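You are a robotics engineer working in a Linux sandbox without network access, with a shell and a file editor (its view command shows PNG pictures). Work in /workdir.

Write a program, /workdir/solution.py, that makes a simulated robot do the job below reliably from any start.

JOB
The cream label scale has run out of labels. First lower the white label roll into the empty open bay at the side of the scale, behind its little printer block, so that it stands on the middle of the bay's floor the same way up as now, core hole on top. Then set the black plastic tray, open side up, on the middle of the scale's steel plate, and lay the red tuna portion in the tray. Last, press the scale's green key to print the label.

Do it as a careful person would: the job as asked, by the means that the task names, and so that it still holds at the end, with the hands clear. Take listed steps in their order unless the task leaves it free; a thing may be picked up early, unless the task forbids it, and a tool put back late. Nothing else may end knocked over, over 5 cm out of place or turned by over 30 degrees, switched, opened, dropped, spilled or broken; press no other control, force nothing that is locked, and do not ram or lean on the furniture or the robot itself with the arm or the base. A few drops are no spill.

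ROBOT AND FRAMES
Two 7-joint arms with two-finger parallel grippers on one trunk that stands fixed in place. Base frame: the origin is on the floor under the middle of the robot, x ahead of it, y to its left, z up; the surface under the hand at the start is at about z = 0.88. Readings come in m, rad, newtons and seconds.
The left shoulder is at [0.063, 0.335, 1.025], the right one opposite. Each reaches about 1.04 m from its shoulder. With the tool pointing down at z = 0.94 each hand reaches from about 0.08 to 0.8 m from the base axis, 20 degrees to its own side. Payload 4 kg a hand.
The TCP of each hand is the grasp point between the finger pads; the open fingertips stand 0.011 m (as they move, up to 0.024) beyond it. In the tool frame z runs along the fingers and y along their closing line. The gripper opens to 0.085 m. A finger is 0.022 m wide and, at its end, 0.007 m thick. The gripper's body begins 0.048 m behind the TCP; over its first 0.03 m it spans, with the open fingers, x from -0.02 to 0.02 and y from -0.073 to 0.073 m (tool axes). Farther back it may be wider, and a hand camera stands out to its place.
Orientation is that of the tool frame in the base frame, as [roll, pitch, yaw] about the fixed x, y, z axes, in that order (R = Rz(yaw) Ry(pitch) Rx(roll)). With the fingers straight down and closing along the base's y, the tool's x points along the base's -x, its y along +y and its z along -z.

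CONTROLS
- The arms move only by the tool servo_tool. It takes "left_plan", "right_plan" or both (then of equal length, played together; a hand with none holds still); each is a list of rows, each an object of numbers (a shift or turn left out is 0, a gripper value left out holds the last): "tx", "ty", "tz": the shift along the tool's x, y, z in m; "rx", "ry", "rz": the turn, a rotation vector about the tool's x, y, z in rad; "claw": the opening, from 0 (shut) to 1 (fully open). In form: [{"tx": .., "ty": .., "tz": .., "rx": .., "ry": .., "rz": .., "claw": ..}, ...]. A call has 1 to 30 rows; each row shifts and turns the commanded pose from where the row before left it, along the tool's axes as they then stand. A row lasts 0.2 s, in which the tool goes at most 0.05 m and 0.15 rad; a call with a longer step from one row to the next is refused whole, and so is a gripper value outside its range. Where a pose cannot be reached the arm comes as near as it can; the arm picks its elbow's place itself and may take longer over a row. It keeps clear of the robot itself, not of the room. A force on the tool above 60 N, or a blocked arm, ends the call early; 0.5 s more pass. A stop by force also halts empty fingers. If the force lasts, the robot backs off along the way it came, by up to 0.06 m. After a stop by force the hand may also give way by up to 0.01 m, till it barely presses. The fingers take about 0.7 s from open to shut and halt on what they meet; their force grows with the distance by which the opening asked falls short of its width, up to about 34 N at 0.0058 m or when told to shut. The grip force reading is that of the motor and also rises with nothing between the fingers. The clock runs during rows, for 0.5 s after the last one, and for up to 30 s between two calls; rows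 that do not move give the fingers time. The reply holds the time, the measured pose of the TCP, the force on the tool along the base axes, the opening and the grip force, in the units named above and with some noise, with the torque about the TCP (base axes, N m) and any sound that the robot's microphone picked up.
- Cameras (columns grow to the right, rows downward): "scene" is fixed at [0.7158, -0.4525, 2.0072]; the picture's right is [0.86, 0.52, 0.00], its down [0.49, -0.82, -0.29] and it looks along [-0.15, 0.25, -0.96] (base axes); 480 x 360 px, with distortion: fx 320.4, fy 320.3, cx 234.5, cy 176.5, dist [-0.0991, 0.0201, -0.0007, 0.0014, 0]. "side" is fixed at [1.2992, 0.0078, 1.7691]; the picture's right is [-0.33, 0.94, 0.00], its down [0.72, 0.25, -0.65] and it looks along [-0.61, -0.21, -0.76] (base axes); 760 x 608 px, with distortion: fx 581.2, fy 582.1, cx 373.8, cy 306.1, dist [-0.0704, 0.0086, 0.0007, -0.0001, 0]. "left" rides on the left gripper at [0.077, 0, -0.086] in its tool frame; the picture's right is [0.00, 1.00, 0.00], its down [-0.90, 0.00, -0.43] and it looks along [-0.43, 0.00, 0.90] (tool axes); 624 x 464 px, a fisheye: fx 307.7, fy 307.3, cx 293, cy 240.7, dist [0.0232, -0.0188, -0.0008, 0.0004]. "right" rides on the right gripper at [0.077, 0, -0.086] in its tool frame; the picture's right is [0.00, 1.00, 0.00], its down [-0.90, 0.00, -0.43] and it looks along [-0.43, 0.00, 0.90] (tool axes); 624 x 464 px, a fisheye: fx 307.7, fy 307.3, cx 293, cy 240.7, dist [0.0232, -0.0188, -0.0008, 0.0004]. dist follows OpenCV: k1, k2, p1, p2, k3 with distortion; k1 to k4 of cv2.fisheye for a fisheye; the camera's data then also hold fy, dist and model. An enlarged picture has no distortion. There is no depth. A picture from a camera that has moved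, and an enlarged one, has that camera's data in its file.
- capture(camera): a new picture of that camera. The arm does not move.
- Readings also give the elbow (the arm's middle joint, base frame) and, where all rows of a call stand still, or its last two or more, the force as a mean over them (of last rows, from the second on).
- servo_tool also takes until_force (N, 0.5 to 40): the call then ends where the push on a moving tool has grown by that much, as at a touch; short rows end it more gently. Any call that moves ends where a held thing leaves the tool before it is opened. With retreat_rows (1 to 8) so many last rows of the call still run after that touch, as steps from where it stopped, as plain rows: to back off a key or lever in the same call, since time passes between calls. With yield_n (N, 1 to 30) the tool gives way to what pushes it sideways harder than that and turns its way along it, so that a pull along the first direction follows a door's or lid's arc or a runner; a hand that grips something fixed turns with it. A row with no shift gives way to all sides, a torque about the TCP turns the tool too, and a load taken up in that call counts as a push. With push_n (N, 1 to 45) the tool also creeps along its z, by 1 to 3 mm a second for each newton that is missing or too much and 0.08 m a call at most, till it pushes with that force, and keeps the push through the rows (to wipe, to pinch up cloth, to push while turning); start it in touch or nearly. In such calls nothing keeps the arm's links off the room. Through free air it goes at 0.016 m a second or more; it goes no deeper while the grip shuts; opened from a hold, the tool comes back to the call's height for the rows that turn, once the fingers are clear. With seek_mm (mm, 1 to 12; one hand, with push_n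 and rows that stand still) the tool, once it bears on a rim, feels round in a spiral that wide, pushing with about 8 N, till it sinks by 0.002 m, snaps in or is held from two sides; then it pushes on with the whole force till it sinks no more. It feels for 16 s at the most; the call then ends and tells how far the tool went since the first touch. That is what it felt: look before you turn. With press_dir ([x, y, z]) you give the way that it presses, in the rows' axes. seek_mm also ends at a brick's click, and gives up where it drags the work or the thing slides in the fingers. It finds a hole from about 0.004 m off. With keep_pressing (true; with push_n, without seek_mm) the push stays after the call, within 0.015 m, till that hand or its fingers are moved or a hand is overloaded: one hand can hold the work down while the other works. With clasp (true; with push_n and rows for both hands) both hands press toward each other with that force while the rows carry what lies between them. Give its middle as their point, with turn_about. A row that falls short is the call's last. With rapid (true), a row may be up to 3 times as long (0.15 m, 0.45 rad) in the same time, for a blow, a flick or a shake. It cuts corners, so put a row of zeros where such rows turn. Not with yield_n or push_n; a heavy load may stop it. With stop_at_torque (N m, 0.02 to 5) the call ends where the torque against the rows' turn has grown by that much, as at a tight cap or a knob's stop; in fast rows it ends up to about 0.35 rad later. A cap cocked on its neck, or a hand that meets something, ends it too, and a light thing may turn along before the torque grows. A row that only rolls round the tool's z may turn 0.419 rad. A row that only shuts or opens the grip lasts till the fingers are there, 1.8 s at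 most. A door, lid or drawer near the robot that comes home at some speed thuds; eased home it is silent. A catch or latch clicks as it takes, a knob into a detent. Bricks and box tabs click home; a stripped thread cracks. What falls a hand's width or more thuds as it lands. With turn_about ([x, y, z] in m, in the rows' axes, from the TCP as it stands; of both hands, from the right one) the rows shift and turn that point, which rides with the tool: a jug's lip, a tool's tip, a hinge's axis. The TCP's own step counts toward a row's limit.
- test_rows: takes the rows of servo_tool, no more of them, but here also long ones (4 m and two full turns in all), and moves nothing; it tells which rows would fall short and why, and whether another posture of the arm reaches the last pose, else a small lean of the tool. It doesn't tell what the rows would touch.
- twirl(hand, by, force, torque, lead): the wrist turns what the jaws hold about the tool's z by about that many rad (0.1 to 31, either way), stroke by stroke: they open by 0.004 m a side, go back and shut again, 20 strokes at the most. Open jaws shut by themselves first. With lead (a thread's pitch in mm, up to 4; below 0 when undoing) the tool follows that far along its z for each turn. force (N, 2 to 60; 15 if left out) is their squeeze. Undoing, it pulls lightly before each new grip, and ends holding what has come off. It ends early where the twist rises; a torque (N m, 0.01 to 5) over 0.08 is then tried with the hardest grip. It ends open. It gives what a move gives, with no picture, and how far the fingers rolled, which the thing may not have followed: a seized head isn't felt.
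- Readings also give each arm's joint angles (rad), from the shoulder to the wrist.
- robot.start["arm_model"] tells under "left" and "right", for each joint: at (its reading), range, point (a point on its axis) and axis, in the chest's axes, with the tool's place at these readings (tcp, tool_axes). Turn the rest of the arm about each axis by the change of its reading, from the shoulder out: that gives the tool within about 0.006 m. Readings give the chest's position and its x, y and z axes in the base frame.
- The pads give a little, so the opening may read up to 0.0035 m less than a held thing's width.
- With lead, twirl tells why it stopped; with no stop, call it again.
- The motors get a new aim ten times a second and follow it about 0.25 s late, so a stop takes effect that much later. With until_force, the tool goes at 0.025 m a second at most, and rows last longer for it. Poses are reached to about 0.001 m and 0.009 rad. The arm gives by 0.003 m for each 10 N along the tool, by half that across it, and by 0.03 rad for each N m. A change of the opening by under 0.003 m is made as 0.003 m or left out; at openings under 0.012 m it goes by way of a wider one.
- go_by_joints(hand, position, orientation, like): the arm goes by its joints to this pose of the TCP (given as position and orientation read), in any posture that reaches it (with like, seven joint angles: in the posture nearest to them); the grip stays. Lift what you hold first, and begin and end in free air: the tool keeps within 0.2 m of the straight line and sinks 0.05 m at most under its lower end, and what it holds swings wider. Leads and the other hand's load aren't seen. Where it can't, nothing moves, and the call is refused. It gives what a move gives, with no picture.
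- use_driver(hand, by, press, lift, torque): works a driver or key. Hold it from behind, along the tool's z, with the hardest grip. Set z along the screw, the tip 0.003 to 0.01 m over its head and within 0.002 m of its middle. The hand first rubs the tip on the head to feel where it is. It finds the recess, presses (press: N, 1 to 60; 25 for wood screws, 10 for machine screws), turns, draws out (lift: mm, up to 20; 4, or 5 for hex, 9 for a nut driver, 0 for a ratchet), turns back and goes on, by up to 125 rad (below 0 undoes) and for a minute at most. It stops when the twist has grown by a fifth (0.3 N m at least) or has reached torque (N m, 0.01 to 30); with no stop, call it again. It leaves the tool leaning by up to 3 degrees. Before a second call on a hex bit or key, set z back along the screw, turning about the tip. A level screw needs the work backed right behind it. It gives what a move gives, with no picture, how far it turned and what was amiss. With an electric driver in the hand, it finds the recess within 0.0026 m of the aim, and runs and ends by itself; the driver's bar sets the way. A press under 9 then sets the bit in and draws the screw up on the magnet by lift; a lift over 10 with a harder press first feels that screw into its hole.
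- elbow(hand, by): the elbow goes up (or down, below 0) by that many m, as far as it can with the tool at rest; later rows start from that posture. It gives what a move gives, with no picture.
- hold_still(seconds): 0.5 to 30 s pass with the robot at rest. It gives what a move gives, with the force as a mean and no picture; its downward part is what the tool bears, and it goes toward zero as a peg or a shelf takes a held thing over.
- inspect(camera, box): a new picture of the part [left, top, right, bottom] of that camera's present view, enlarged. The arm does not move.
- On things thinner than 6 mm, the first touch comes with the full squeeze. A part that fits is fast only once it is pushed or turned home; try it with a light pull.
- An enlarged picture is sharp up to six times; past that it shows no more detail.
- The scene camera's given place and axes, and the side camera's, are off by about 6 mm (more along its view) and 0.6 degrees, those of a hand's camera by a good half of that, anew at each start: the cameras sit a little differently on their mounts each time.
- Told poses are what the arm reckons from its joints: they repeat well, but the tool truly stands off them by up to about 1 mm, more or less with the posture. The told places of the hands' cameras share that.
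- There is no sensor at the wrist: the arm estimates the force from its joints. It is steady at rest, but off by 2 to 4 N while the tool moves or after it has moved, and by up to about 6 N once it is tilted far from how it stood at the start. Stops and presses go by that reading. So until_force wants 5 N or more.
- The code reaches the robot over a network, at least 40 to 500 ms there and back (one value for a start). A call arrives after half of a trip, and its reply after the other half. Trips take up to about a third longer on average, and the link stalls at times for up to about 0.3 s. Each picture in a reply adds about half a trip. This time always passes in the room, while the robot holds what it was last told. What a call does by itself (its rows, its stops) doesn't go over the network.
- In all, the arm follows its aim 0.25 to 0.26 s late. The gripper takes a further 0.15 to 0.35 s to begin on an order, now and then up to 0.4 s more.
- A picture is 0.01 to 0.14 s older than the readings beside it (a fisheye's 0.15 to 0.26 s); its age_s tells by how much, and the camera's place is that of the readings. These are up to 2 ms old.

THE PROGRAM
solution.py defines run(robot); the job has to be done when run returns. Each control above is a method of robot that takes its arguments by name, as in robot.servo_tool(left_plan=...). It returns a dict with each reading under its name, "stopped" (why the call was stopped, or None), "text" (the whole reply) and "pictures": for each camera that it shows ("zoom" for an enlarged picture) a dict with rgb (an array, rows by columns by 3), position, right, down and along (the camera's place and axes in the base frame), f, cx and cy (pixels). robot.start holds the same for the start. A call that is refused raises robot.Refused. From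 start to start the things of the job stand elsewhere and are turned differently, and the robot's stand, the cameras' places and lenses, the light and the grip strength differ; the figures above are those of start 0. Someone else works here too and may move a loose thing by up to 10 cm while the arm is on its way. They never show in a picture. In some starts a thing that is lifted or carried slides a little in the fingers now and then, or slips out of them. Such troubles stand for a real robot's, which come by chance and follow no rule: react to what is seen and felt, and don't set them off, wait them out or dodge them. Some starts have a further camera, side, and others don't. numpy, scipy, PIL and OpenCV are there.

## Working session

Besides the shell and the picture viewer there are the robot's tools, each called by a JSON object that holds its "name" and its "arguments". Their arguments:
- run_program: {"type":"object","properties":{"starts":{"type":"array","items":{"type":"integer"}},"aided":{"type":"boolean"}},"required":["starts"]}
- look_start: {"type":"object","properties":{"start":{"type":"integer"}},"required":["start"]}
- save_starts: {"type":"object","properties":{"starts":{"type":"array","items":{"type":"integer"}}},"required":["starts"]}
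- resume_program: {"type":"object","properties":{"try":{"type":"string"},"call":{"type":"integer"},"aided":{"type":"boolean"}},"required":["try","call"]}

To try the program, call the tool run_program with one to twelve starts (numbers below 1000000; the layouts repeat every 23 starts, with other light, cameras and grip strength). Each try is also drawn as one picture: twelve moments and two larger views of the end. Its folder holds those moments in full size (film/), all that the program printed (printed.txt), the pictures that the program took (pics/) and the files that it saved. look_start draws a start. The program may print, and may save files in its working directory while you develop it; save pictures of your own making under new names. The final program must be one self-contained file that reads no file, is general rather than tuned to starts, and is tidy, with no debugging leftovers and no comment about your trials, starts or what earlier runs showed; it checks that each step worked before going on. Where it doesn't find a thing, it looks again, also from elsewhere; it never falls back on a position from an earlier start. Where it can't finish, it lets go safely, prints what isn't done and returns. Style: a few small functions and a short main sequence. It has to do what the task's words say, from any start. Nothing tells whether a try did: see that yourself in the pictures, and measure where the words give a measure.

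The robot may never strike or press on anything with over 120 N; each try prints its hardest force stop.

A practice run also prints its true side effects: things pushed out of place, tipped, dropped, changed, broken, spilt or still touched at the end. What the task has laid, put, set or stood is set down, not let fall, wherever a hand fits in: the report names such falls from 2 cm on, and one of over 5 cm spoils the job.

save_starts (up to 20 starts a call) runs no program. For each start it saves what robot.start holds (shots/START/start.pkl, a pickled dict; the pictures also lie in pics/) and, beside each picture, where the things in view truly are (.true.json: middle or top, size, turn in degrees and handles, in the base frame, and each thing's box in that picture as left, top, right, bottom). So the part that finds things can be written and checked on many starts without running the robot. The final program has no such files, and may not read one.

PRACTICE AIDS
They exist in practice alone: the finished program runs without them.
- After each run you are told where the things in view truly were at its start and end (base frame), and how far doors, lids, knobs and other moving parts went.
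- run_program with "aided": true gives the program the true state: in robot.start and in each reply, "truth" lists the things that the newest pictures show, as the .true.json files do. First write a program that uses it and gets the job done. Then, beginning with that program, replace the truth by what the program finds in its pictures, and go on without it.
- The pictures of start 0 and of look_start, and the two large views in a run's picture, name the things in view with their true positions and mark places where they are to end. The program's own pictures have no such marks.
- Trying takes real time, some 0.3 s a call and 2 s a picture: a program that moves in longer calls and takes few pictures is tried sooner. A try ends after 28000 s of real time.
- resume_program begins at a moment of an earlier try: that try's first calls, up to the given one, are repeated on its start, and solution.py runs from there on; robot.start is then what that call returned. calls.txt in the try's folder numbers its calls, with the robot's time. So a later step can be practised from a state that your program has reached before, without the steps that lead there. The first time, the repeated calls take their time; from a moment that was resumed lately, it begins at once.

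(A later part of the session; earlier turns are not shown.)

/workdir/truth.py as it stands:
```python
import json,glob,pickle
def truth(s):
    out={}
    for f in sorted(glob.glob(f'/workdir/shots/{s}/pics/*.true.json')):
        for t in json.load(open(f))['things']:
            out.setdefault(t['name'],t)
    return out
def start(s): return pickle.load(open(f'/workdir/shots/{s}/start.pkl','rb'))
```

```bash
cd /workdir; mkdir -p view; python3 - <<'E'
from truth import *
import numpy as np, cv2
def sheet(cam,ss,name,scale=1,cols=4):
    ims=[]
    for s in ss:
        im=start(s)['pictures'][cam]['rgb'][:,:,::-1].copy()
        im=cv2.resize(im,None,fx=scale,fy=scale,interpolation=cv2.INTER_AREA)
        cv2.putText(im,str(s),(5,20),0,0.7,(0,255,255),2)
        ims.append(im)
    while len(ims)%cols: ims.append(np.zeros_like(ims[0]))
    cv2.imwrite(f'view/{name}.png',np.vstack([np.hstack(ims[i:i+cols]) for i in range(0,len(ims),cols)]))
sheet('scene',range(12),'scene_a')
sheet('scene',range(12,24),'scene_b')
sheet('side',range(12),'side_a',0.63)
for s in range(40):
    d=start(s)
    print(s,*[ (c,np.round(d['pictures'][c]['position'],2).tolist(),d['pictures'][c]['rgb'].shape[:2],d['pictures'][c]['f']) for c in ('scene','side')], d['pictures']['left']['f'],d['pictures']['left']['rgb'].shape[:2])
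E
```

```text
0 ('scene', [0.72, -0.45, 2.01], (360, 480), 320.4) ('side', [1.3, 0.01, 1.77], (608, 760), 581.2) 307.7 (464, 624)
1 ('scene', [0.82, 0.07, 2.14], (360, 480), 307.6) ('side', [0.95, 0.76, 1.69], (608, 760), 598.8) 307.7 (464, 624)
2 ('scene', [0.88, 0.16, 1.96], (360, 480), 349.8) ('side', [1.31, -0.25, 1.77], (608, 760), 577.0) 307.7 (464, 624)
3 ('scene', [0.9, 0.4, 2.06], (360, 480), 345.0) ('side', [1.45, 0.39, 1.63], (608, 760), 719.1) 307.7 (464, 624)
4 ('scene', [0.73, 0.47, 2.07], (360, 480), 326.0) ('side', [0.04, 1.05, 1.63], (608, 760), 639.6) 307.7 (464, 624)
5 ('scene', [0.88, 0.24, 2.14], (360, 480), 311.7) ('side', [1.51, 0.45, 2.17], (608, 760), 738.6) 307.7 (464, 624)
6 ('scene', [1.08, 0.19, 2.08], (360, 480), 331.9) ('side', [1.18, -0.61, 1.89], (608, 760), 629.4) 307.7 (464, 624)
7 ('scene', [0.93, 0.06, 2.12], (360, 480), 331.1) ('side', [1.12, -0.57, 1.92], (608, 760), 589.9) 307.7 (464, 624)
8 ('scene', [0.97, -0.11, 1.98], (360, 480), 358.4) ('side', [0.68, 0.92, 1.82], (608, 760), 762.9) 307.7 (464, 624)
9 ('scene', [0.55, 0.04, 2.17], (360, 480), 434.0) ('side', [1.13, 0.91, 1.8], (608, 760), 576.0) 307.7 (464, 624)
10 ('scene', [0.68, 0.05, 2.03], (360, 480), 296.1) ('side', [0.83, 0.64, 1.74], (608, 760), 504.6) 307.7 (464, 624)
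11 ('scene', [0.66, 0.58, 2.09], (360, 480), 360.4) ('side', [0.52, 1.13, 1.61], (608, 760), 588.6) 307.7 (464, 624)
12 ('scene', [0.76, 0.39, 2.02], (360, 480), 318.6) ('side', [1.36, 0.74, 1.58], (608, 760), 689.1) 307.7 (464, 624)
13 ('scene', [0.86, 0.45, 2.12], (360, 480), 304.6) ('side', [1.6, 0.31, 2.06], (608, 760), 762.9) 307.7 (464, 624)
14 ('scene', [0.5, -0.05, 2.08], (360, 480), 295.0) ('side', [1.16, -0.68, 1.76], (608, 760), 613.8) 307.7 (464, 624)
15 ('scene', [0.98, 0.01, 1.99], (360, 480), 384.7) ('side', [1.11, 0.61, 2.1], (608, 760), 762.9) 307.7 (464, 624)
16 ('scene', [0.74, 0.38, 2.05], (360, 480), 328.2) ('side', [1.38, 0.65, 1.6], (608, 760), 658.5) 307.7 (464, 624)
17 ('scene', [0.72, 0.52, 2.01], (360, 480), 371.6) ('side', [-0.01, 1.01, 1.54], (608, 760), 585.7) 307.7 (464, 624)
18 ('scene', [0.71, 0.51, 2.21], (360, 480), 340.4) ('side', [0.78, 1.08, 1.9], (608, 760), 482.4) 307.7 (464, 624)
19 ('scene', [0.97, 0.11, 1.95], (360, 480), 334.8) ('side', [1.0, -0.6, 1.82], (608, 760), 557.4) 307.7 (464, 624)
20 ('scene', [1.01, 0.14, 1.94], (360, 480), 308.0) ('side', [1.43, -0.55, 2.02], (608, 760), 734.5) 307.7 (464, 624)
21 ('scene', [0.65, 0.56, 2.15], (360, 480), 329.7) ('side', [1.09, 0.98, 1.87], (608, 760), 725.3) 307.7 (464, 624)
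22 ('scene', [0.52, 0.37, 2.11], (360, 480), 256.5) ('side', [1.38, 0.15, 2.17], (608, 760), 762.9) 307.7 (464, 624)
23 ('scene', [0.72, 0.1, 2.01], (360, 480), 445.0) ('side', [1.21, -0.54, 1.77], (608, 760), 582.2) 307.7 (464, 624)
24 ('scene', [0.78, 0.03, 2.15], (360, 480), 298.4) ('side', [1.57, -0.02, 1.67], (608, 760), 752.4) 307.7 (464, 624)
25 ('scene', [0.86, -0.25, 1.99], (360, 480), 301.3) ('side', [1.23, 0.23, 1.79], (608, 760), 654.5) 307.7 (464, 624)
26 ('scene', [0.71, 0.19, 2.07], (360, 480), 399.3) ('side', [0.63, 1.3, 1.66], (608, 760), 600.2) 307.7 (464, 624)
27 ('scene', [0.4, 0.2, 1.99], (360, 480), 379.3) ('side', [1.23, 0.78, 1.79], (608, 760), 705.0) 307.7 (464, 624)
28 ('scene', [0.97, 0.37, 2.03], (360, 480), 312.7) ('side', [1.07, 0.93, 1.84], (608, 760), 606.6) 307.7 (464, 624)
29 ('scene', [0.85, 0.2, 2.13], (360, 480), 275.0) ('side', [1.38, -0.62, 1.74], (608, 760), 690.4) 307.7 (464, 624)
30 ('scene', [0.72, 0.06, 2.15], (360, 480), 312.7) ('side', [1.21, -0.58, 1.86], (608, 760), 583.6) 307.7 (464, 624)
31 ('scene', [0.7, -0.31, 2.01], (360, 480), 329.0) ('side', [1.15, 0.52, 1.57], (608, 760), 640.9) 307.7 (464, 624)
32 ('scene', [0.67, 0.18, 2.11], (360, 480), 364.6) ('side', [1.0, 1.06, 1.85], (608, 760), 551.1) 307.7 (464, 624)
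33 ('scene', [0.82, 0.08, 2.02], (360, 480), 289.9) ('side', [1.35, -0.21, 1.79], (608, 760), 629.5) 307.7 (464, 624)
34 ('scene', [0.68, 0.24, 2.02], (360, 480), 445.0) ('side', [1.05, 1.04, 1.64], (608, 760), 737.8) 307.7 (464, 624)
35 ('scene', [0.69, 0.16, 1.98], (360, 480), 434.9) ('side', [1.24, 0.72, 1.74], (608, 760), 642.7) 307.7 (464, 624)
36 ('scene', [0.76, 0.68, 2.11], (360, 480), 304.7) ('side', [0.95, 1.16, 1.77], (608, 760), 606.7) 307.7 (464, 624)
37 ('scene', [0.93, 0.13, 2.07], (360, 480), 369.9) ('side', [1.49, -0.08, 1.76], (608, 760), 715.0) 307.7 (464, 624)
38 ('scene', [0.79, 0.14, 1.99], (360, 480), 348.7) ('side', [1.4, -0.43, 1.61], (608, 760), 607.1) 307.7 (464, 624)
39 ('scene', [0.89, 0.19, 1.96], (360, 480), 354.8) ('side', [0.87, 1.0, 1.78], (608, 760), 496.1) 307.7 (464, 624)
```

View /workdir/view/scene_a.png

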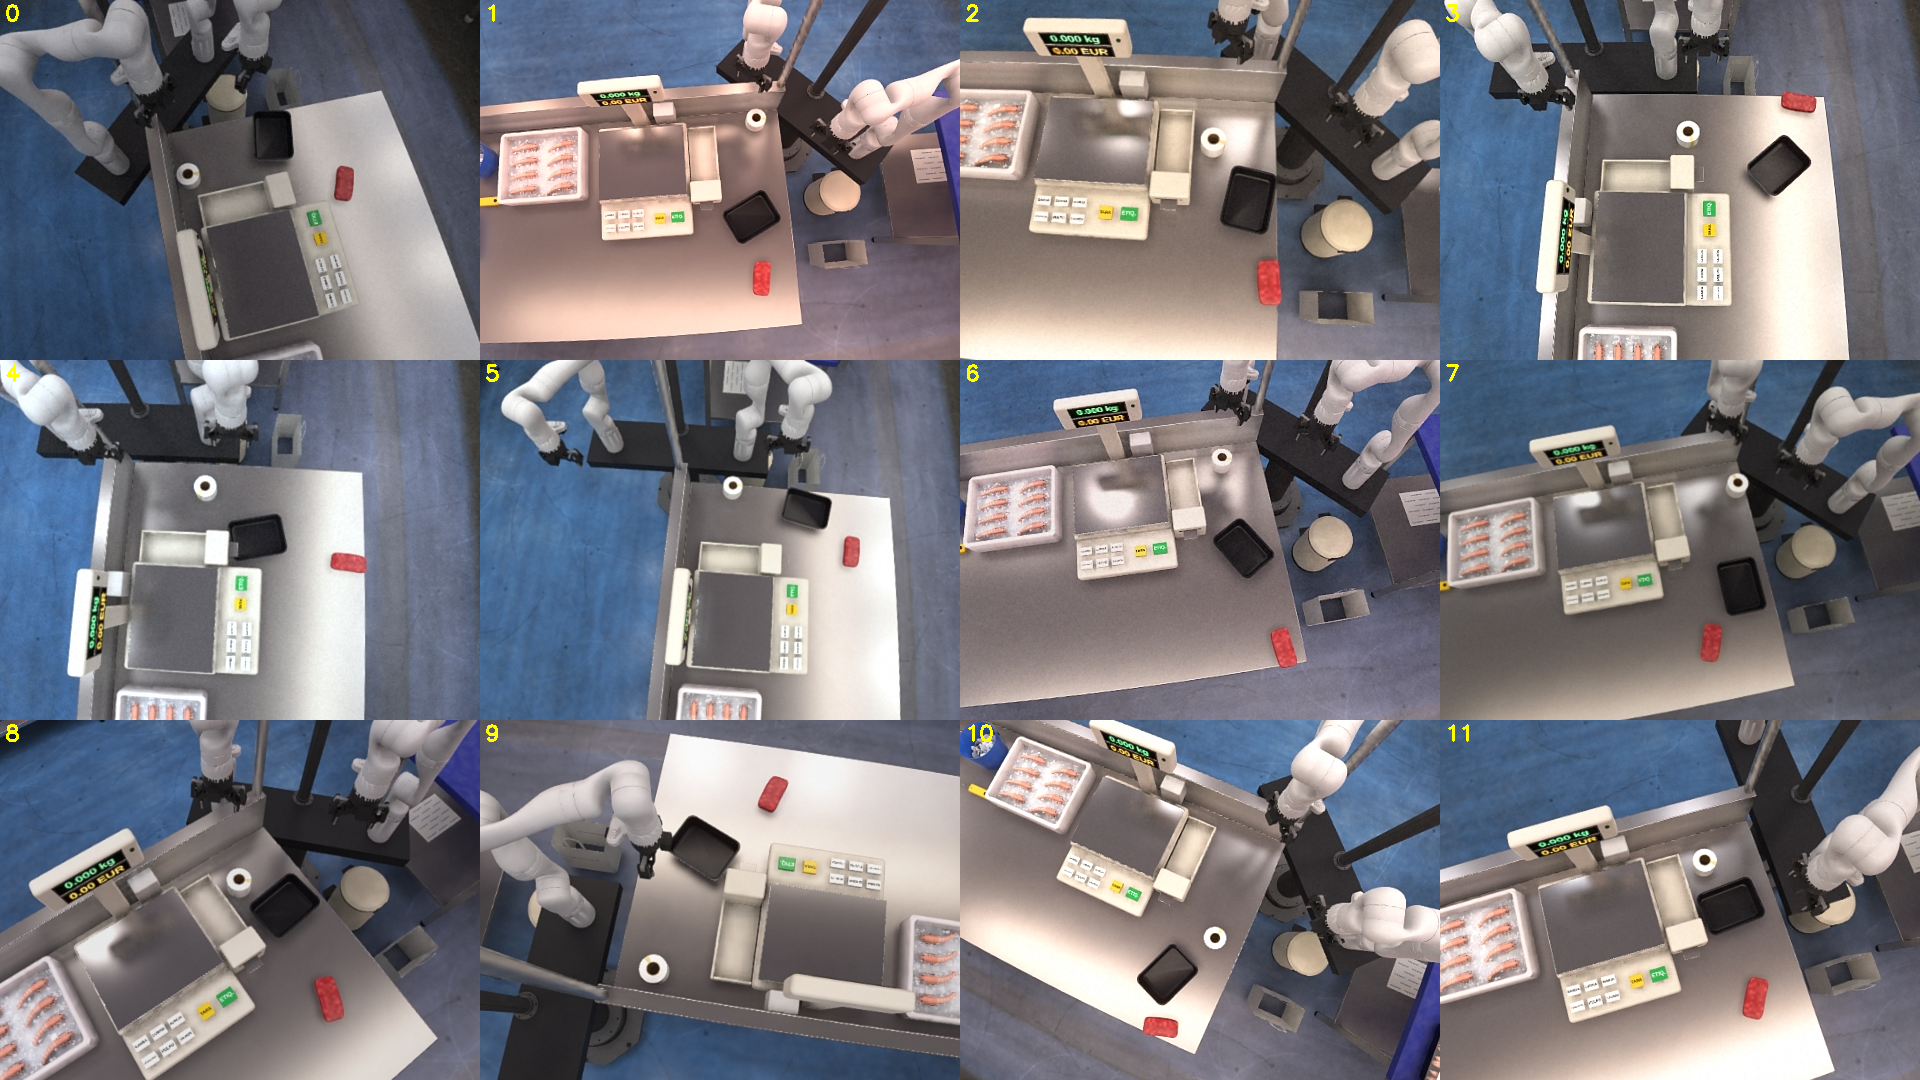

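View /workdir/view/side_a.png

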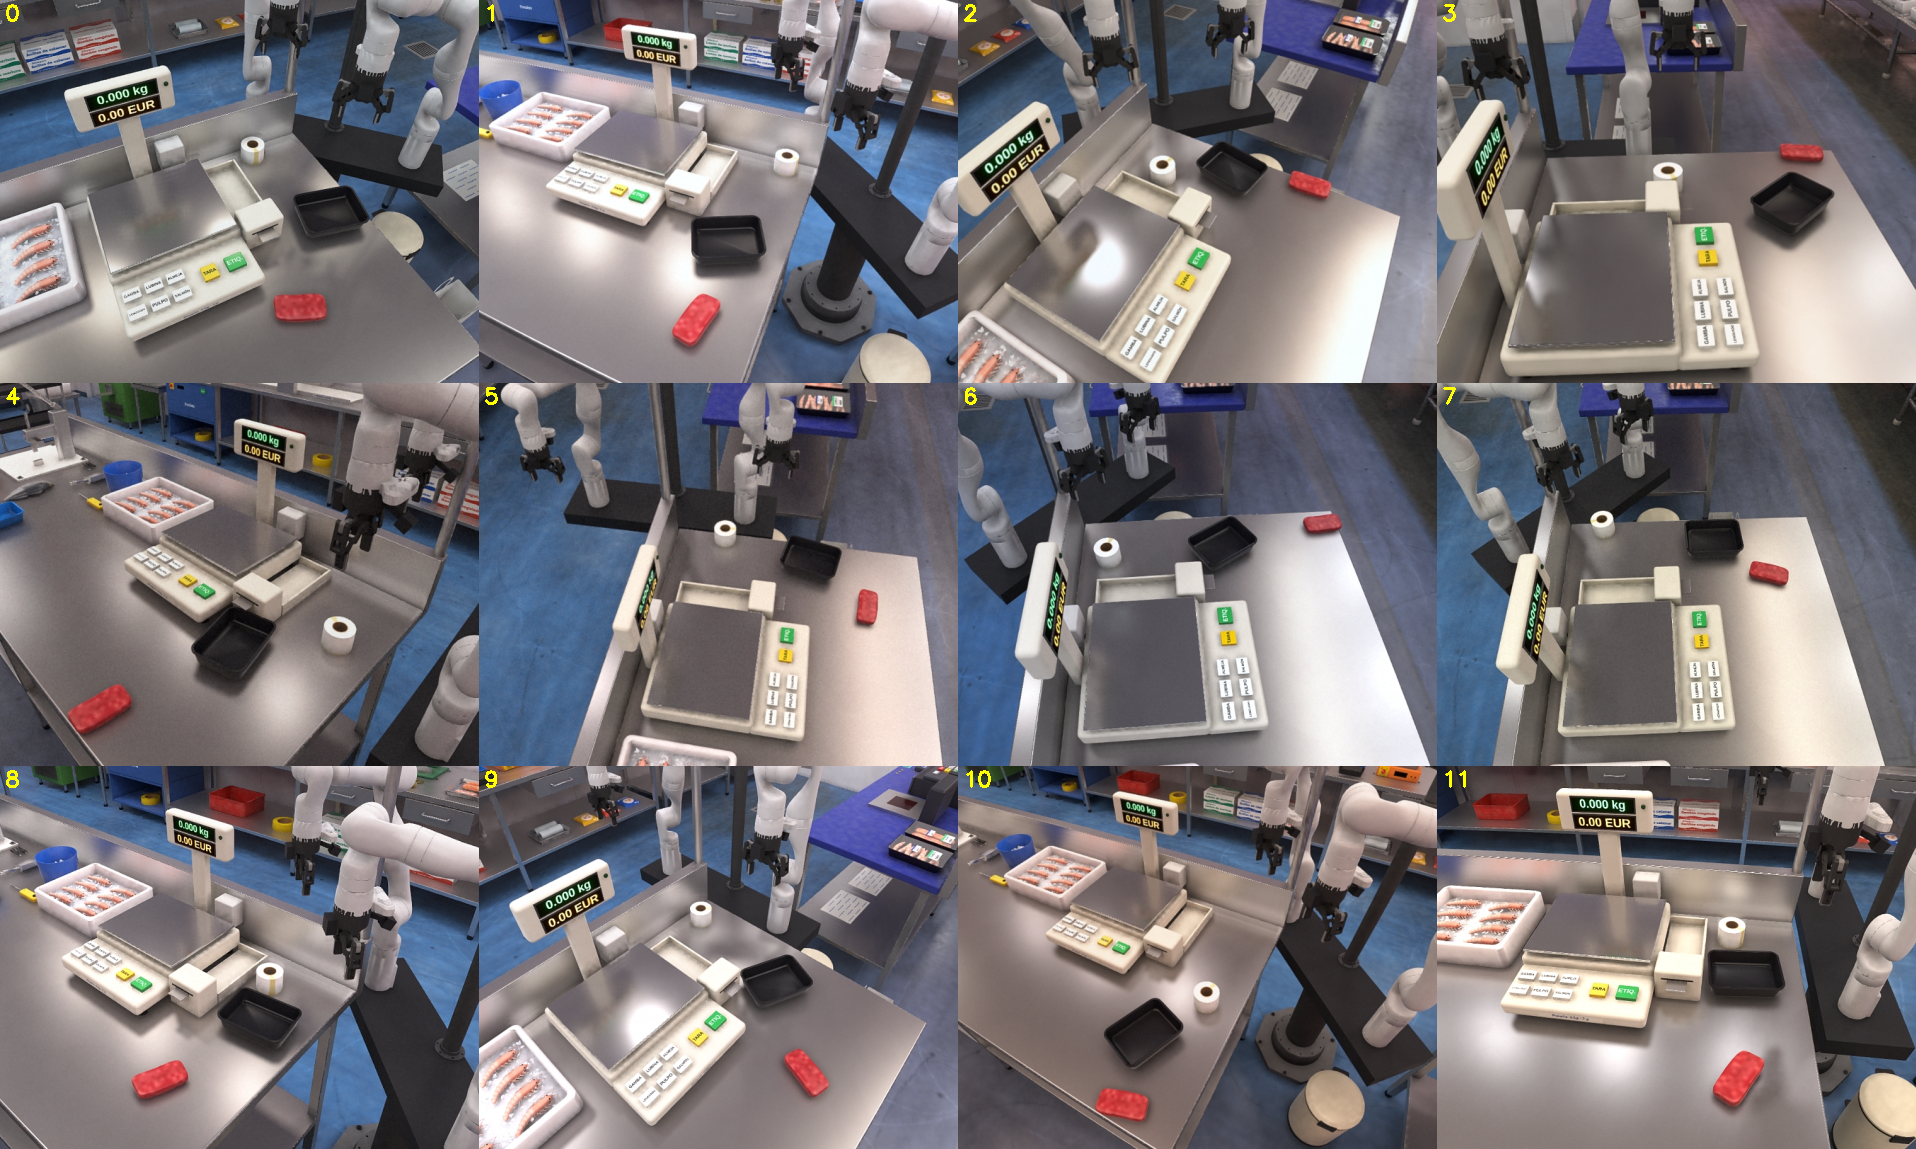

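```bash
cd /workdir; cat > solution.py <<'E'
import numpy as np, pickle, time, os
from scipy.spatial.transform import Rotation as Rot

def pose(r, h):
    return np.array(r[h+'_position']), Rot.from_euler('xyz', r[h+'_orientation']).as_matrix()
def frame(yaw, tilt):
    # tool x leans along azimuth yaw, fingers tilted toward it
    d=np.array([np.cos(yaw),np.sin(yaw),0]); up=np.array([0,0,1.])
    z=-up*np.cos(tilt)+d*np.sin(tilt); x=d*np.cos(tilt)+up*np.sin(tilt)
    return np.column_stack([x,np.cross(z,x),z])
def rows(p0,R0,p1,R1):
    rv=Rot.from_matrix(R0.T@R1).as_rotvec()
    n=max(1,int(np.ceil(max(np.linalg.norm(p1-p0)/0.045,np.linalg.norm(rv)/0.14))))
    out=[];R=R0
    for i in range(n):
        t=R.T@(p1-p0)/n
        out.append(dict(tx=t[0],ty=t[1],tz=t[2],rx=rv[0]/n,ry=rv[1]/n,rz=rv[2]/n))
        R=R@Rot.from_rotvec(rv/n).as_matrix()
    return [{k:float(v) for k,v in o.items()} for o in out]
def run(robot):
    print(os.getcwd(), os.listdir('.'), dir(robot))
    r=robot.start
    log=[]
    def show(n,r):
        print('==',n,time.time()-t0,{k:v for k,v in r.items() if k not in('pictures','text','truth')},list(r.get('pictures',{})))
        print(r['text']); log.append((n,r))
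    t0=time.time()
    show('roll',r:=robot.servo_tool(right_plan=[dict(rz=-0.4)]*4,left_plan=[dict(rz=-0.4)]*4))
    show('roll',r:=robot.servo_tool(right_plan=[dict(rz=-0.385)]*4,left_plan=[dict(rz=-0.385)]*4))
    show('test',robot.test_rows(right_plan=[dict(tx=0.2),dict(tx=0.2),dict(tx=0.3)]))
    show('test',robot.test_rows(right_plan=[dict(tx=0.05)]))
    show('zoom',robot.inspect(camera='scene',box=[160,140,380,340]))
    for h,p,yaw,tilt in [('left',(0.55,0.05,1.1),0,0.3),('left',(0.8,0.1,1.1),-0.3,0.8),('left',(0.5,0.35,1.2),0,0.3),('right',(0.40,-0.22,1.08),0.3,0.2),('right',(0.6,-0.22,1.12),0.3,0.3),('right',(0.78,-0.2,1.14),0.3,0.8)]:
        pl=rows(*pose(r,h),np.array(p),frame(yaw,tilt))
        show('move',r:=robot.servo_tool(**{h+'_plan':pl+[{}]*2}))
    show('cap',robot.capture(camera='right'))
    show('zoom',robot.inspect(camera='right',box=[200,100,400,300]))
    show('hold',robot.hold_still(seconds=0.5))
    pickle.dump(log,open('log.pkl','wb'))
E
```

```text
(no output)
```

{"name": "run_program", "arguments": {"starts": [0], "aided": true}}

```text
start 0: the program ran to its end; ended at 19 s after 14 calls; force stops 0; side effects: none; picture: runs/003_start0/film.png
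truly, at the start (base frame, m): label roll middle [0.393, -0.246, 0.91], turned -149.0 degrees; label roll bay top [0.603, -0.235, 0.892], turned 135.0 degrees; food tray middle [0.569, 0.052, 0.902], turned -57.0 degrees; label scale plate top [0.778, -0.396, 0.985], turned 135.0 degrees; tuna portion middle [0.887, 0.035, 0.894], turned -70.0 degrees; label scale print key middle [0.845, -0.152, 0.946], slid to -0.0 (shut 0.0, open 0.005)
truly, at the end (base frame, m): label roll middle [0.393, -0.246, 0.91], turned -149.0 degrees; label roll bay top [0.603, -0.235, 0.892], turned 135.0 degrees; food tray middle [0.569, 0.052, 0.902], turned -57.0 degrees; label scale plate top [0.778, -0.396, 0.985], turned 135.0 degrees; tuna portion middle [0.887, 0.035, 0.894], turned -70.0 degrees; label scale print key middle [0.845, -0.152, 0.946], slid to -0.0 (shut 0.0, open 0.005)
truly, parts that move: label scale print key slides from 0 (shut) to 5 (open) mm: -0 at the start, -0 to -0 on the way, -0 at the end; label scale tare key slides from 0 (shut) to 5 (open) mm: -0 at the start, -0 to -0 on the way, -0 at the end; label scale salmon key slides from 0 (shut) to 5 (open) mm: -0 at the start, -0 to -0 on the way, -0 at the end; label scale clam key slides from 0 (shut) to 5 (open) mm: -0 at the start, -0 to -0 on the way, -0 at the end
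58]
right_contact_force: [-0.3, 0.7, 0.1]
right_torque: [-0.19, -0.02, -0.06]
right_finger_gap: 0.0851
right_grip_force: 0.0
right_joint angles: [2.429, -0.506, 1.066, 1.286, 0.518, 2.051, 3.063]
right_elbow: [0.217, -0.4543, 1.395]
right hand out of reach, approached as far as the arm can: row 1 (row 1: joint 6, 7 at its end (1 is at the shoulder); short by 0.023 m and 0.122 rad)
right joints allow a turn about the tool's z of: [6.283, 0.0]
chest position: [-0.0001, -0.0, 1.0247]
chest axes: [[1.0, 0.0, 0.0], [0.0, 1.0, 0.0], [0.0, 0.0, 1.0]]
== cap 24.205142498016357 {'stopped': None, 'taken': ''} ['right']
taken
== zoom 25.25507950782776 {'stopped': None, '2.80 times; it has an f, cx and cy of its own': ''} ['zoom']
2.80 times; it has an f, cx and cy of its own
== hold 26.7190043926239 {'stopped': None, 'time': 19.1, 'left_position': [0.5006, 0.3511, 1.1984], 'left_orientation': [3.138, -0.308, -0.005], 'left_contact_force': [-1.4, -0.1, 1.7], 'left_mean force': [-1.35, -0.21, 1.64], 'left_torque': [-0.03, 0.03, -0.13], 'left_finger_gap': 0.0851, 'left_grip_force': 0.1, 'left_joint angles': [0.531, 0.087, 0.686, 1.342, -0.106, 1.428, 0.148], 'left_elbow': [0.0991, 0.315, 1.4439], 'right_position': [0.3242, -0.1965, 1.2365], 'right_orientation': [-3.129, 0.011, -2.058], 'right_contact_force': [-0.3, 0.7, 0.2], 'right_mean force': [-0.28, 0.64, 0.23], 'right_torque': [-0.18, 0.0, -0.07], 'right_finger_gap': 0.0851, 'right_grip_force': 0.1, 'right_joint angles': [2.429, -0.506, 1.066, 1.286, 0.518, 2.051, 3.063], 'right_elbow': [0.217, -0.4543, 1.395], 'chest position': [-0.0001, -0.0, 1.0247], 'chest axes': [[1.0, 0.0, 0.0], [0.0, 1.0, 0.0], [0.0, 0.0, 1.0]]} []
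time: 19.1
left_position: [0.5006, 0.3511, 1.1984]
left_orientation: [3.138, -0.308, -0.005]
left_contact_force: [-1.4, -0.1, 1.7]
left_mean force: [-1.35, -0.21, 1.64]
left_torque: [-0.03, 0.03, -0.13]
left_finger_gap: 0.0851
left_grip_force: 0.1
left_joint angles: [0.531, 0.087, 0.686, 1.342, -0.106, 1.428, 0.148]
left_elbow: [0.0991, 0.315, 1.4439]
right_position: [0.3242, -0.1965, 1.2365]
right_orientation: [-3.129, 0.011, -2.058]
right_contact_force: [-0.3, 0.7, 0.2]
right_mean force: [-0.28, 0.64, 0.23]
right_torque: [-0.18, 0.0, -0.07]
right_finger_gap: 0.0851
right_grip_force: 0.1
right_joint angles: [2.429, -0.506, 1.066, 1.286, 0.518, 2.051, 3.063]
right_elbow: [0.217, -0.4543, 1.395]
chest position: [-0.0001, -0.0, 1.0247]
chest axes: [[1.0, 0.0, 0.0], [0.0, 1.0, 0.0], [0.0, 0.0, 1.0]]
```

```bash
cd /workdir; ls -R runs/003_start0 | head -60; cat runs/003_start0/calls.txt | cut -c1-200; grep -v "^left_\|^right_\|^chest\|^time" runs/003_start0/printed.txt | cut -c1-700
```

```text
runs/003_start0:
calls.txt
film
film.png
log.pkl
pics
printed.txt
solution.py

runs/003_start0/film:
00_0s.png
01_0s.png
02_6s.png
03_6s.png
04_6s.png
05_12s.png
06_12s.png
07_18s.png
08_18s.png
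09_18s.png
10_19s.png
11_19s.png

runs/003_start0/pics:
000_left.json
000_left.png
000_right.json
000_right.png
000_scene.json
000_scene.png
000_side.json
000_side.png
006_zoom.json
006_zoom.png
015_right.json
015_right.png
016_zoom.json
016_zoom.png
1 4.9 s servo_tool
2 5.9 s servo_tool
3 6.1 s test_rows
4 6.2 s test_rows
5 6.3 s inspect
6 9.9 s servo_tool
7 12.1 s servo_tool
8 15.0 s servo_tool
9 15.8 s servo_tool
10 16.6 s servo_tool
11 17.5 s servo_tool
12 17.6 s capture
13 17.9 s inspect
14 19.1 s hold_still
/workdir/runs/003_start0 ['.link', 'solution.py', 'printed.txt', 'pics'] ['Refused', '__class__', '__copy__', '__deepcopy__', '__delattr__', '__dict__', '__dir__', '__doc__', '__eq__', '__firstlineno__', '__format__', '__ge__', '__getattr__', '__getattribute__', '__getstate__', '__gt__', '__hash__', '__init__', '__init_subclass__', '__le__', '__lt__', '__module__', '__ne__', '__new__', '__reduce__', '__reduce_ex__', '__repr__', '__setattr__', '__sizeof__', '__static_attributes__', '__str__', '__subclasshook__', '__weakref__', '_answer', '_n', 'start']
== roll 6.101041078567505 {'stopped': None, 'time': 4.9, 'left_position': [0.4565, 0.055, 1.1828], 'left_orientation': [3.14, 0.0, -1.941], 'left_contact_force': [-1.5, -2.0, 0.8], 'left_torque': [0.22, -0.2, -0.24], 'left_finger_gap': 0.0851, 'left_grip_force': 0.0, 'left_joint angles': [0.74, 0.445, 0.281, 0.85, -0.124, 1.861, 1.419], 'left_elbow': [0.199, 0.2111, 1.4041], 'right_position': [0.3198, -0.1974, 1.2442], 'right_orientation': [3.138, 0.001, -2.131], 'right_contact_force': [-0.3, -0.5, 0.6], 'right_torque': [0.17, 0.23, -0.01], 'right_finger_gap': 0.0851, 'right_grip_force': 0.1, 'right_joint angles': [2.386, -0.454, 1.115, 1.253, 0.457, 2.051, 3.063], 'right_elbow': [0.1971, -0
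right hand out of reach, approached as far as the arm can: row 3 (row 3: joint 6, 7 at its end (1 is at the shoulder); short by 0.001 m and 0.192 rad)
left joints allow a turn about the tool's z of: [1.745, -4.887]
right joints allow a turn about the tool's z of: [6.283, 0.0]
== roll 7.4577248096466064 {'stopped': None, 'time': 5.9, 'left_position': [0.4565, 0.0546, 1.1817], 'left_orientation': [3.138, 0.002, -1.553], 'left_contact_force': [-1.0, -1.7, -0.2], 'left_torque': [0.18, -0.17, -0.18], 'left_finger_gap': 0.0851, 'left_grip_force': 0.0, 'left_joint angles': [0.796, 0.45, 0.394, 0.857, -0.176, 1.864, 1.066], 'left_elbow': [0.194, 0.2019, 1.4019], 'right_position': [0.3198, -0.1969, 1.2433], 'right_orientation': [-3.142, 0.007, -2.117], 'right_contact_force': [-1.1, -0.8, 0.3], 'right_torque': [0.09, 0.02, -0.03], 'right_finger_gap': 0.0851, 'right_grip_force': 0.1, 'right_joint angles': [2.382, -0.457, 1.103, 1.262, 0.463, 2.046, 3.07], 'right_elbow': [0.
right hand out of reach, approached as far as the arm can: row 1 (row 1: joint 6, 7 at its end (1 is at the shoulder); short by 0.001 m and 0.367 rad)
left joints allow a turn about the tool's z of: [2.094, -4.363]
right joints allow a turn about the tool's z of: [6.283, 0.0]
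== test 7.986706495285034 {'stopped': None, 'right hand would fall short': 'row 1, 2, 3 (row 1: joint 6, 7 at its end (1 is at the shoulder); short by 0.17 m and 0.0 rad; no clear posture reaches the last pose from here; it does with the tool turned by [-0.262, -0.07, 0.0] rad about the base axes)'} []
right hand would fall short: row 1, 2, 3 (row 1: joint 6, 7 at its end (1 is at the shoulder); short by 0.17 m and 0.0 rad; no clear posture reaches the last pose from here; it does with the tool turned by [-0.262, -0.07, 0.0] rad about the base axes)
== test 8.243654012680054 {'stopped': None, 'right hand would fall short': 'row 1 (row 1: joint 6, 7 at its end (1 is at the shoulder); short by 0.02 m and 0.0 rad; another posture of the arm reaches the last pose)'} []
right hand would fall short: row 1 (row 1: joint 6, 7 at its end (1 is at the shoulder); short by 0.02 m and 0.0 rad; another posture of the arm reaches the last pose)
== zoom 8.901123523712158 {'stopped': None, '1.72 times; it has an f, cx and cy of its own': ''} ['zoom']
1.72 times; it has an f, cx and cy of its own
== move 13.157053232192993 {'stopped': None, 'time': 9.9, 'left_position': [0.5508, 0.0496, 1.1013], 'left_orientation': [3.136, -0.305, -0.005], 'left_contact_force': [0.4, 0.9, 0.9], 'left_mean force': [0.85, 0.75, 1.16], 'left_torque': [-0.06, 0.26, -0.29], 'left_finger_gap': 0.0851, 'left_grip_force': 0.0, 'left_joint angles': [1.035, 0.468, 0.737, 1.213, -0.206, 1.281, -0.363], 'left_elbow': [0.165, 0.167, 1.398], 'right_position': [0.3196, -0.197, 1.2434], 'right_orientation': [-3.142, 0.007, -2.117], 'right_contact_force': [-1.2, 0.0, 2.2], 'right_mean force': [-1.18, -0.01, 2.18], 'right_torque': [0.09, -0.02, -0.1], 'right_finger_gap': 0.0851, 'right_grip_force': 0.1, 'right_joint a
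left joints allow a turn about the tool's z of: [3.665, -3.142]
== move 15.92288851737976 {'stopped': None, 'time': 12.1, 'left_position': [0.7994, 0.1009, 1.0999], 'left_orientation': [-3.137, -0.794, -0.297], 'left_contact_force': [-1.7, 1.8, 1.8], 'left_mean force': [-0.84, 1.56, 1.34], 'left_torque': [-0.25, -0.02, -0.2], 'left_finger_gap': 0.0851, 'left_grip_force': 0.1, 'left_joint angles': [0.553, 0.639, 0.496, 1.133, -0.506, 0.663, 0.309], 'left_elbow': [0.279, 0.2021, 1.361], 'right_position': [0.3196, -0.197, 1.2434], 'right_orientation': [-3.142, 0.007, -2.117], 'right_contact_force': [-2.3, 0.3, 2.4], 'right_mean force': [-2.27, 0.24, 2.42], 'right_torque': [0.1, -0.17, -0.08], 'right_finger_gap': 0.0851, 'right_grip_force': 0.0, 'right_joint
left joints allow a turn about the tool's z of: [3.665, -3.665]
== move 19.59984302520752 {'stopped': None, 'time': 15.0, 'left_position': [0.5003, 0.3513, 1.1983], 'left_orientation': [3.136, -0.307, -0.004], 'left_contact_force': [-1.4, -0.6, 1.3], 'left_mean force': [-1.75, 0.0, 1.58], 'left_torque': [0.08, -0.01, -0.1], 'left_finger_gap': 0.0851, 'left_grip_force': 0.0, 'left_joint angles': [0.531, 0.087, 0.686, 1.342, -0.105, 1.428, 0.148], 'left_elbow': [0.0981, 0.315, 1.444], 'right_position': [0.3196, -0.197, 1.2434], 'right_orientation': [-3.142, 0.007, -2.117], 'right_contact_force': [-1.6, 0.3, 2.3], 'right_mean force': [-1.73, 0.27, 2.39], 'right_torque': [0.12, -0.11, -0.07], 'right_finger_gap': 0.0851, 'right_grip_force': 0.0, 'right_joint 
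left joints allow a turn about the tool's z of: [2.967, -4.014]
== move 20.726567029953003 {'stopped': None, 'time': 15.8, 'left_position': [0.5006, 0.3511, 1.1983], 'left_orientation': [3.138, -0.308, -0.005], 'left_contact_force': [-1.3, -0.3, 1.6], 'left_torque': [0.03, 0.0, -0.11], 'left_finger_gap': 0.0851, 'left_grip_force': 0.0, 'left_joint angles': [0.531, 0.087, 0.686, 1.342, -0.106, 1.428, 0.148], 'left_elbow': [0.0991, 0.315, 1.4439], 'right_position': [0.3204, -0.1972, 1.2402], 'right_orientation': [-3.141, 0.007, -2.091], 'right_contact_force': [-1.5, -0.9, 1.6], 'right_torque': [0.19, -0.17, -0.01], 'right_finger_gap': 0.0851, 'right_grip_force': 0.0, 'right_joint angles': [2.403, -0.483, 1.082, 1.274, 0.485, 2.051, 3.061], 'right_elbow': [
right hand out of reach, approached as far as the arm can: row 1 (row 1: joint 6, 7 at its end (1 is at the shoulder); short by 0.007 m and 0.105 rad)
right joints allow a turn about the tool's z of: [6.283, 0.0]
== move 21.824934482574463 {'stopped': None, 'time': 16.6, 'left_position': [0.5006, 0.3511, 1.1984], 'left_orientation': [3.138, -0.308, -0.005], 'left_contact_force': [-1.4, -0.3, 1.7], 'left_torque': [0.03, 0.0, -0.11], 'left_finger_gap': 0.0851, 'left_grip_force': 0.0, 'left_joint angles': [0.531, 0.087, 0.686, 1.342, -0.106, 1.428, 0.148], 'left_elbow': [0.0991, 0.315, 1.4439], 'right_position': [0.3211, -0.1965, 1.2381], 'right_orientation': [-3.13, 0.01, -2.073], 'right_contact_force': [-0.8, 0.8, 1.0], 'right_torque': [-0.26, -0.11, -0.15], 'right_finger_gap': 0.0851, 'right_grip_force': 0.1, 'right_joint angles': [2.402, -0.487, 1.072, 1.286, 0.496, 2.042, 3.07], 'right_elbow': [0.2
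right hand out of reach, approached as far as the arm can: row 1 (row 1: joint 6, 7 at its end (1 is at the shoulder); short by 0.015 m and 0.122 rad)
right joints allow a turn about the tool's z of: [6.283, 0.0]
== move 22.93424129486084 {'stopped': None, 'time': 17.5, 'left_position': [0.5005, 0.3511, 1.1984], 'left_orientation': [3.138, -0.308, -0.005], 'left_contact_force': [-1.4, -0.3, 1.7], 'left_torque': [0.01, 0.03, -0.12], 'left_finger_gap': 0.0851, 'left_grip_force': 0.1, 'left_joint angles': [0.531, 0.087, 0.686, 1.342, -0.105, 1.428, 0.148], 'left_elbow': [0.0991, 0.315, 1.4439], 'right_position': [0.3243, -0.1964, 1.2367], 'right_orientation': [-3.129, 0.011, -2.058], 'right_contact_force': [-0.3, 0.7, 0.1], 'right_torque': [-0.19, -0.02, -0.06], 'right_finger_gap': 0.0851, 'right_grip_force': 0.0, 'right_joint angles': [2.429, -0.506, 1.066, 1.286, 0.518, 2.051, 3.063], 'right_elbow': [
right hand out of reach, approached as far as the arm can: row 1 (row 1: joint 6, 7 at its end (1 is at the shoulder); short by 0.023 m and 0.122 rad)
right joints allow a turn about the tool's z of: [6.283, 0.0]
== cap 24.205142498016357 {'stopped': None, 'taken': ''} ['right']
taken
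== zoom 25.25507950782776 {'stopped': None, '2.80 times; it has an f, cx and cy of its own': ''} ['zoom']
2.80 times; it has an f, cx and cy of its own
== hold 26.7190043926239 {'stopped': None, 'time': 19.1, 'left_position': [0.5006, 0.3511, 1.1984], 'left_orientation': [3.138, -0.308, -0.005], 'left_contact_force': [-1.4, -0.1, 1.7], 'left_mean force': [-1.35, -0.21, 1.64], 'left_torque': [-0.03, 0.03, -0.13], 'left_finger_gap': 0.0851, 'left_grip_force': 0.1, 'left_joint angles': [0.531, 0.087, 0.686, 1.342, -0.106, 1.428, 0.148], 'left_elbow': [0.0991, 0.315, 1.4439], 'right_position': [0.3242, -0.1965, 1.2365], 'right_orientation': [-3.129, 0.011, -2.058], 'right_contact_force': [-0.3, 0.7, 0.2], 'right_mean force': [-0.28, 0.64, 0.23], 'right_torque': [-0.18, 0.0, -0.07], 'right_finger_gap': 0.0851, 'right_grip_force': 0.1, 'right_joi
```

View /workdir/runs/003_start0/film.png

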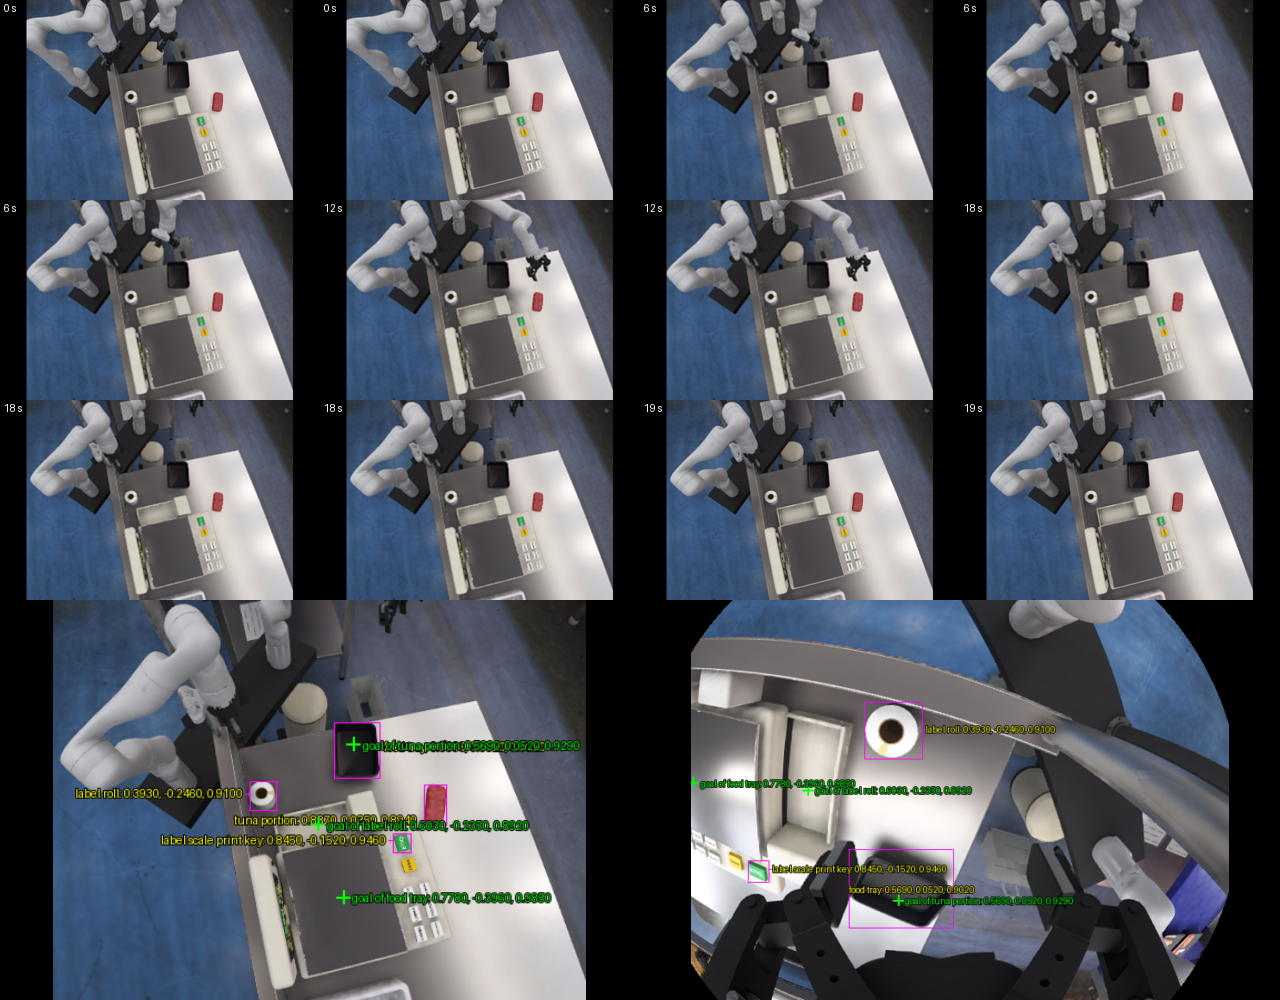

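```bash
cd /workdir; cat > dev.py <<'E'
"""development helpers"""
import numpy as np, cv2, json, pickle, glob
from scipy.spatial.transform import Rotation as Rot
from truth import truth, start
def Rc(c): return np.array([c['right'],c['down'],c['along']],float)
def project(c,P):
    X=(np.asarray(P,float)-np.array(c['position']))@Rc(c).T
    k=c.get('dist'); fy=c.get('fy',c['f'])
    if c.get('model')=='fisheye':
        r=np.hypot(X[...,0],X[...,1])+1e-12; t=np.arctan2(r,X[...,2]); t2=t*t
        s=t*(1+t2*(k[0]+t2*(k[1]+t2*(k[2]+t2*k[3]))))/r
        x,y=X[...,0]*s,X[...,1]*s
    else:
        x,y=X[...,0]/X[...,2],X[...,1]/X[...,2]
        if k is not None:
            r2=x*x+y*y; s=1+r2*(k[0]+r2*(k[1]+r2*k[4]))
            x,y=x*s+2*k[2]*x*y+k[3]*(r2+2*x*x),y*s+k[2]*(r2+2*y*y)+2*k[3]*x*y
    return np.stack([c['cx']+c['f']*x,c['cy']+fy*y],-1)
def ray(c,uv):
    uv=np.asarray(uv,float).reshape(-1,1,2)
    K=np.array([[c['f'],0,c['cx']],[0,c.get('fy',c['f']),c['cy']],[0,0,1]])
    k=c.get('dist')
    if c.get('model')=='fisheye': n=cv2.fisheye.undistortPoints(uv,K,np.array(k,float))
    else: n=cv2.undistortPoints(uv,K,None if k is None else np.array(k,float))
    n=n.reshape(-1,2); d=np.c_[n,np.ones(len(n))]@Rc(c)
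    return d/np.linalg.norm(d,axis=1,keepdims=True)
def onplane(c,uv,z):
    d=ray(c,uv); p=np.array(c['position']); return p+d*((z-p[2])/d[:,2])[:,None]
def triang(obs):
    A=np.zeros((3,3));b=np.zeros(3);L=[]
    for c,uv in obs:
        d=ray(c,uv)[0];M=np.eye(3)-np.outer(d,d);A+=M;b+=M@np.array(c['position']);L.append((M,np.array(c['position'])))
    P=np.linalg.solve(A,b); return P,[round(float(np.linalg.norm(M@(P-p))),4) for M,p in L]
def scale_frame(s):
    T=truth(s); t=T['label scale plate']; a=np.radians(t['yaw'])
    return np.array([*t['top'][:2],0]),Rot.from_euler('z',a).as_matrix()
def to_frame(c,o,R):
    c=dict(c); c['position']=R.T@(np.array(c['position'])-o)
    for k in('right','down','along'): c[k]=R.T@np.array(c[k])
    return c
def loadpic(path):
    c=json.load(open(path[:-4]+'.json')); c['rgb']=cv2.imread(path)[:,:,::-1].copy(); return c
def ortho(c,x0,x1,y0,y1,z,res):
    xs=np.arange(x0,x1,res);ys=np.arange(y1,y0,-res)
    X,Y=np.meshgrid(xs,ys); uv=project(c,np.stack([X,Y,np.full_like(X,z)],-1)).astype(np.float32)
    return cv2.remap(c['rgb'],uv[...,0],uv[...,1],cv2.INTER_CUBIC)
def save(name,rgb): cv2.imwrite(f'/workdir/view/{name}.png',np.ascontiguousarray(rgb[:,:,::-1]))
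def tile(ims,cols):
    h=max(i.shape[0] for i in ims);w=max(i.shape[1] for i in ims)
    ims=[np.pad(i,((0,h-i.shape[0]),(0,w-i.shape[1]),(0,0))) for i in ims]
    while len(ims)%cols: ims.append(np.zeros_like(ims[0]))
    return np.vstack([np.hstack(ims[i:i+cols]) for i in range(0,len(ims),cols)])
def grid(im,x0,x1,y0,y1,res,step=0.05):
    im=im.copy()
    for x in np.arange(np.ceil(x0/step)*step,x1,step):
        u=int(round((x-x0)/res)); im[::4,min(u,im.shape[1]-1)]=(255,255,0); cv2.putText(im,f'{x:.2f}',(u+2,12),0,0.4,(255,255,0),1)
    for y in np.arange(np.ceil(y0/step)*step,y1,step):
        v=int(round((y1-y)/res)); im[min(v,im.shape[0]-1),::4]=(255,255,0); cv2.putText(im,f'{y:.2f}',(2,v-2),0,0.4,(255,255,0),1)
    return im
E
python3 - <<'E'
from dev import *
ims=[]
for s in range(40):
    o,R=scale_frame(s); c=to_frame(start(s)['pictures']['scene'],o,R)
    ims.append(ortho(c,-0.5,0.9,-0.8,0.5,0.88,0.0015))
m=np.median(ims,0).astype(np.uint8)
save('ortho',grid(m,-0.5,0.9,-0.8,0.5,0.0015,0.1))
for s in range(23):
    o,R=scale_frame(s);T=truth(s)
    print(s,'robot',(R.T@-o)[:2].round(3),*[(n[:6],(R.T@(np.array(T[n]['centre'])-o))[:2].round(3).tolist()) for n in('label roll','food tray','tuna portion')])
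E
```

```text
0 robot [0.83 0.27] ('label ', [0.378, 0.166]) ('food t', [0.465, -0.169]) ('tuna p', [0.228, -0.382])
1 robot [0.78 0.32] ('label ', [0.472, 0.163]) ('food t', [0.414, -0.24]) ('tuna p', [0.432, -0.483])
2 robot [0.83 0.32] ('label ', [0.366, 0.037]) ('food t', [0.484, -0.148]) ('tuna p', [0.549, -0.392])
3 robot [0.83 0.27] ('label ', [0.399, -0.15]) ('food t', [0.286, -0.468]) ('tuna p', [0.542, -0.568])
4 robot [0.83 0.27] ('label ', [0.469, -0.073]) ('food t', [0.292, -0.27]) ('tuna p', [0.218, -0.611])
5 robot [0.88 0.32] ('label ', [0.548, 0.035]) ('food t', [0.479, -0.283]) ('tuna p', [0.312, -0.482])
6 robot [0.829 0.32 ] ('label ', [0.407, 0.123]) ('food t', [0.424, -0.252]) ('tuna p', [0.501, -0.618])
7 robot [0.83 0.27] ('label ', [0.542, 0.092]) ('food t', [0.461, -0.3]) ('tuna p', [0.317, -0.477])
8 robot [0.83 0.27] ('label ', [0.366, 0.067]) ('food t', [0.441, -0.082]) ('tuna p', [0.378, -0.392])
9 robot [0.83 0.32] ('label ', [0.463, 0.151]) ('food t', [0.384, -0.246]) ('tuna p', [0.191, -0.483])
10 robot [0.83 0.27] ('label ', [0.464, -0.243]) ('food t', [0.361, -0.437]) ('tuna p', [0.417, -0.629])
11 robot [0.83 0.32] ('label ', [0.374, 0.096]) ('food t', [0.412, -0.073]) ('tuna p', [0.399, -0.379])
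12 robot [0.83 0.27] ('label ', [0.423, -0.125]) ('food t', [0.315, -0.345]) ('tuna p', [0.15, -0.558])
13 robot [0.88 0.37] ('label ', [0.534, 0.16]) ('food t', [0.502, -0.124]) ('tuna p', [0.238, -0.432])
14 robot [0.829 0.32 ] ('label ', [0.513, 0.011]) ('food t', [0.401, -0.218]) ('tuna p', [0.454, -0.461])
15 robot [0.83 0.32] ('label ', [0.447, -0.02]) ('food t', [0.482, -0.168]) ('tuna p', [0.511, -0.385])
16 robot [0.83 0.37] ('label ', [0.403, 0.127]) ('food t', [0.462, -0.167]) ('tuna p', [0.174, -0.396])
17 robot [0.83 0.32] ('label ', [0.495, -0.074]) ('food t', [0.376, -0.286]) ('tuna p', [0.282, -0.493])
18 robot [0.83 0.32] ('label ', [0.389, 0.155]) ('food t', [0.445, -0.328]) ('tuna p', [0.314, -0.564])
19 robot [0.829 0.32 ] ('label ', [0.381, 0.077]) ('food t', [0.463, -0.111]) ('tuna p', [0.194, -0.407])
20 robot [0.829 0.32 ] ('label ', [0.396, -0.098]) ('food t', [0.497, -0.292]) ('tuna p', [0.296, -0.508])
21 robot [0.83 0.27] ('label ', [0.457, 0.09]) ('food t', [0.424, -0.311]) ('tuna p', [0.477, -0.572])
22 robot [0.88 0.32] ('label ', [0.542, 0.075]) ('food t', [0.382, -0.377]) ('tuna p', [0.185, -0.443])
```

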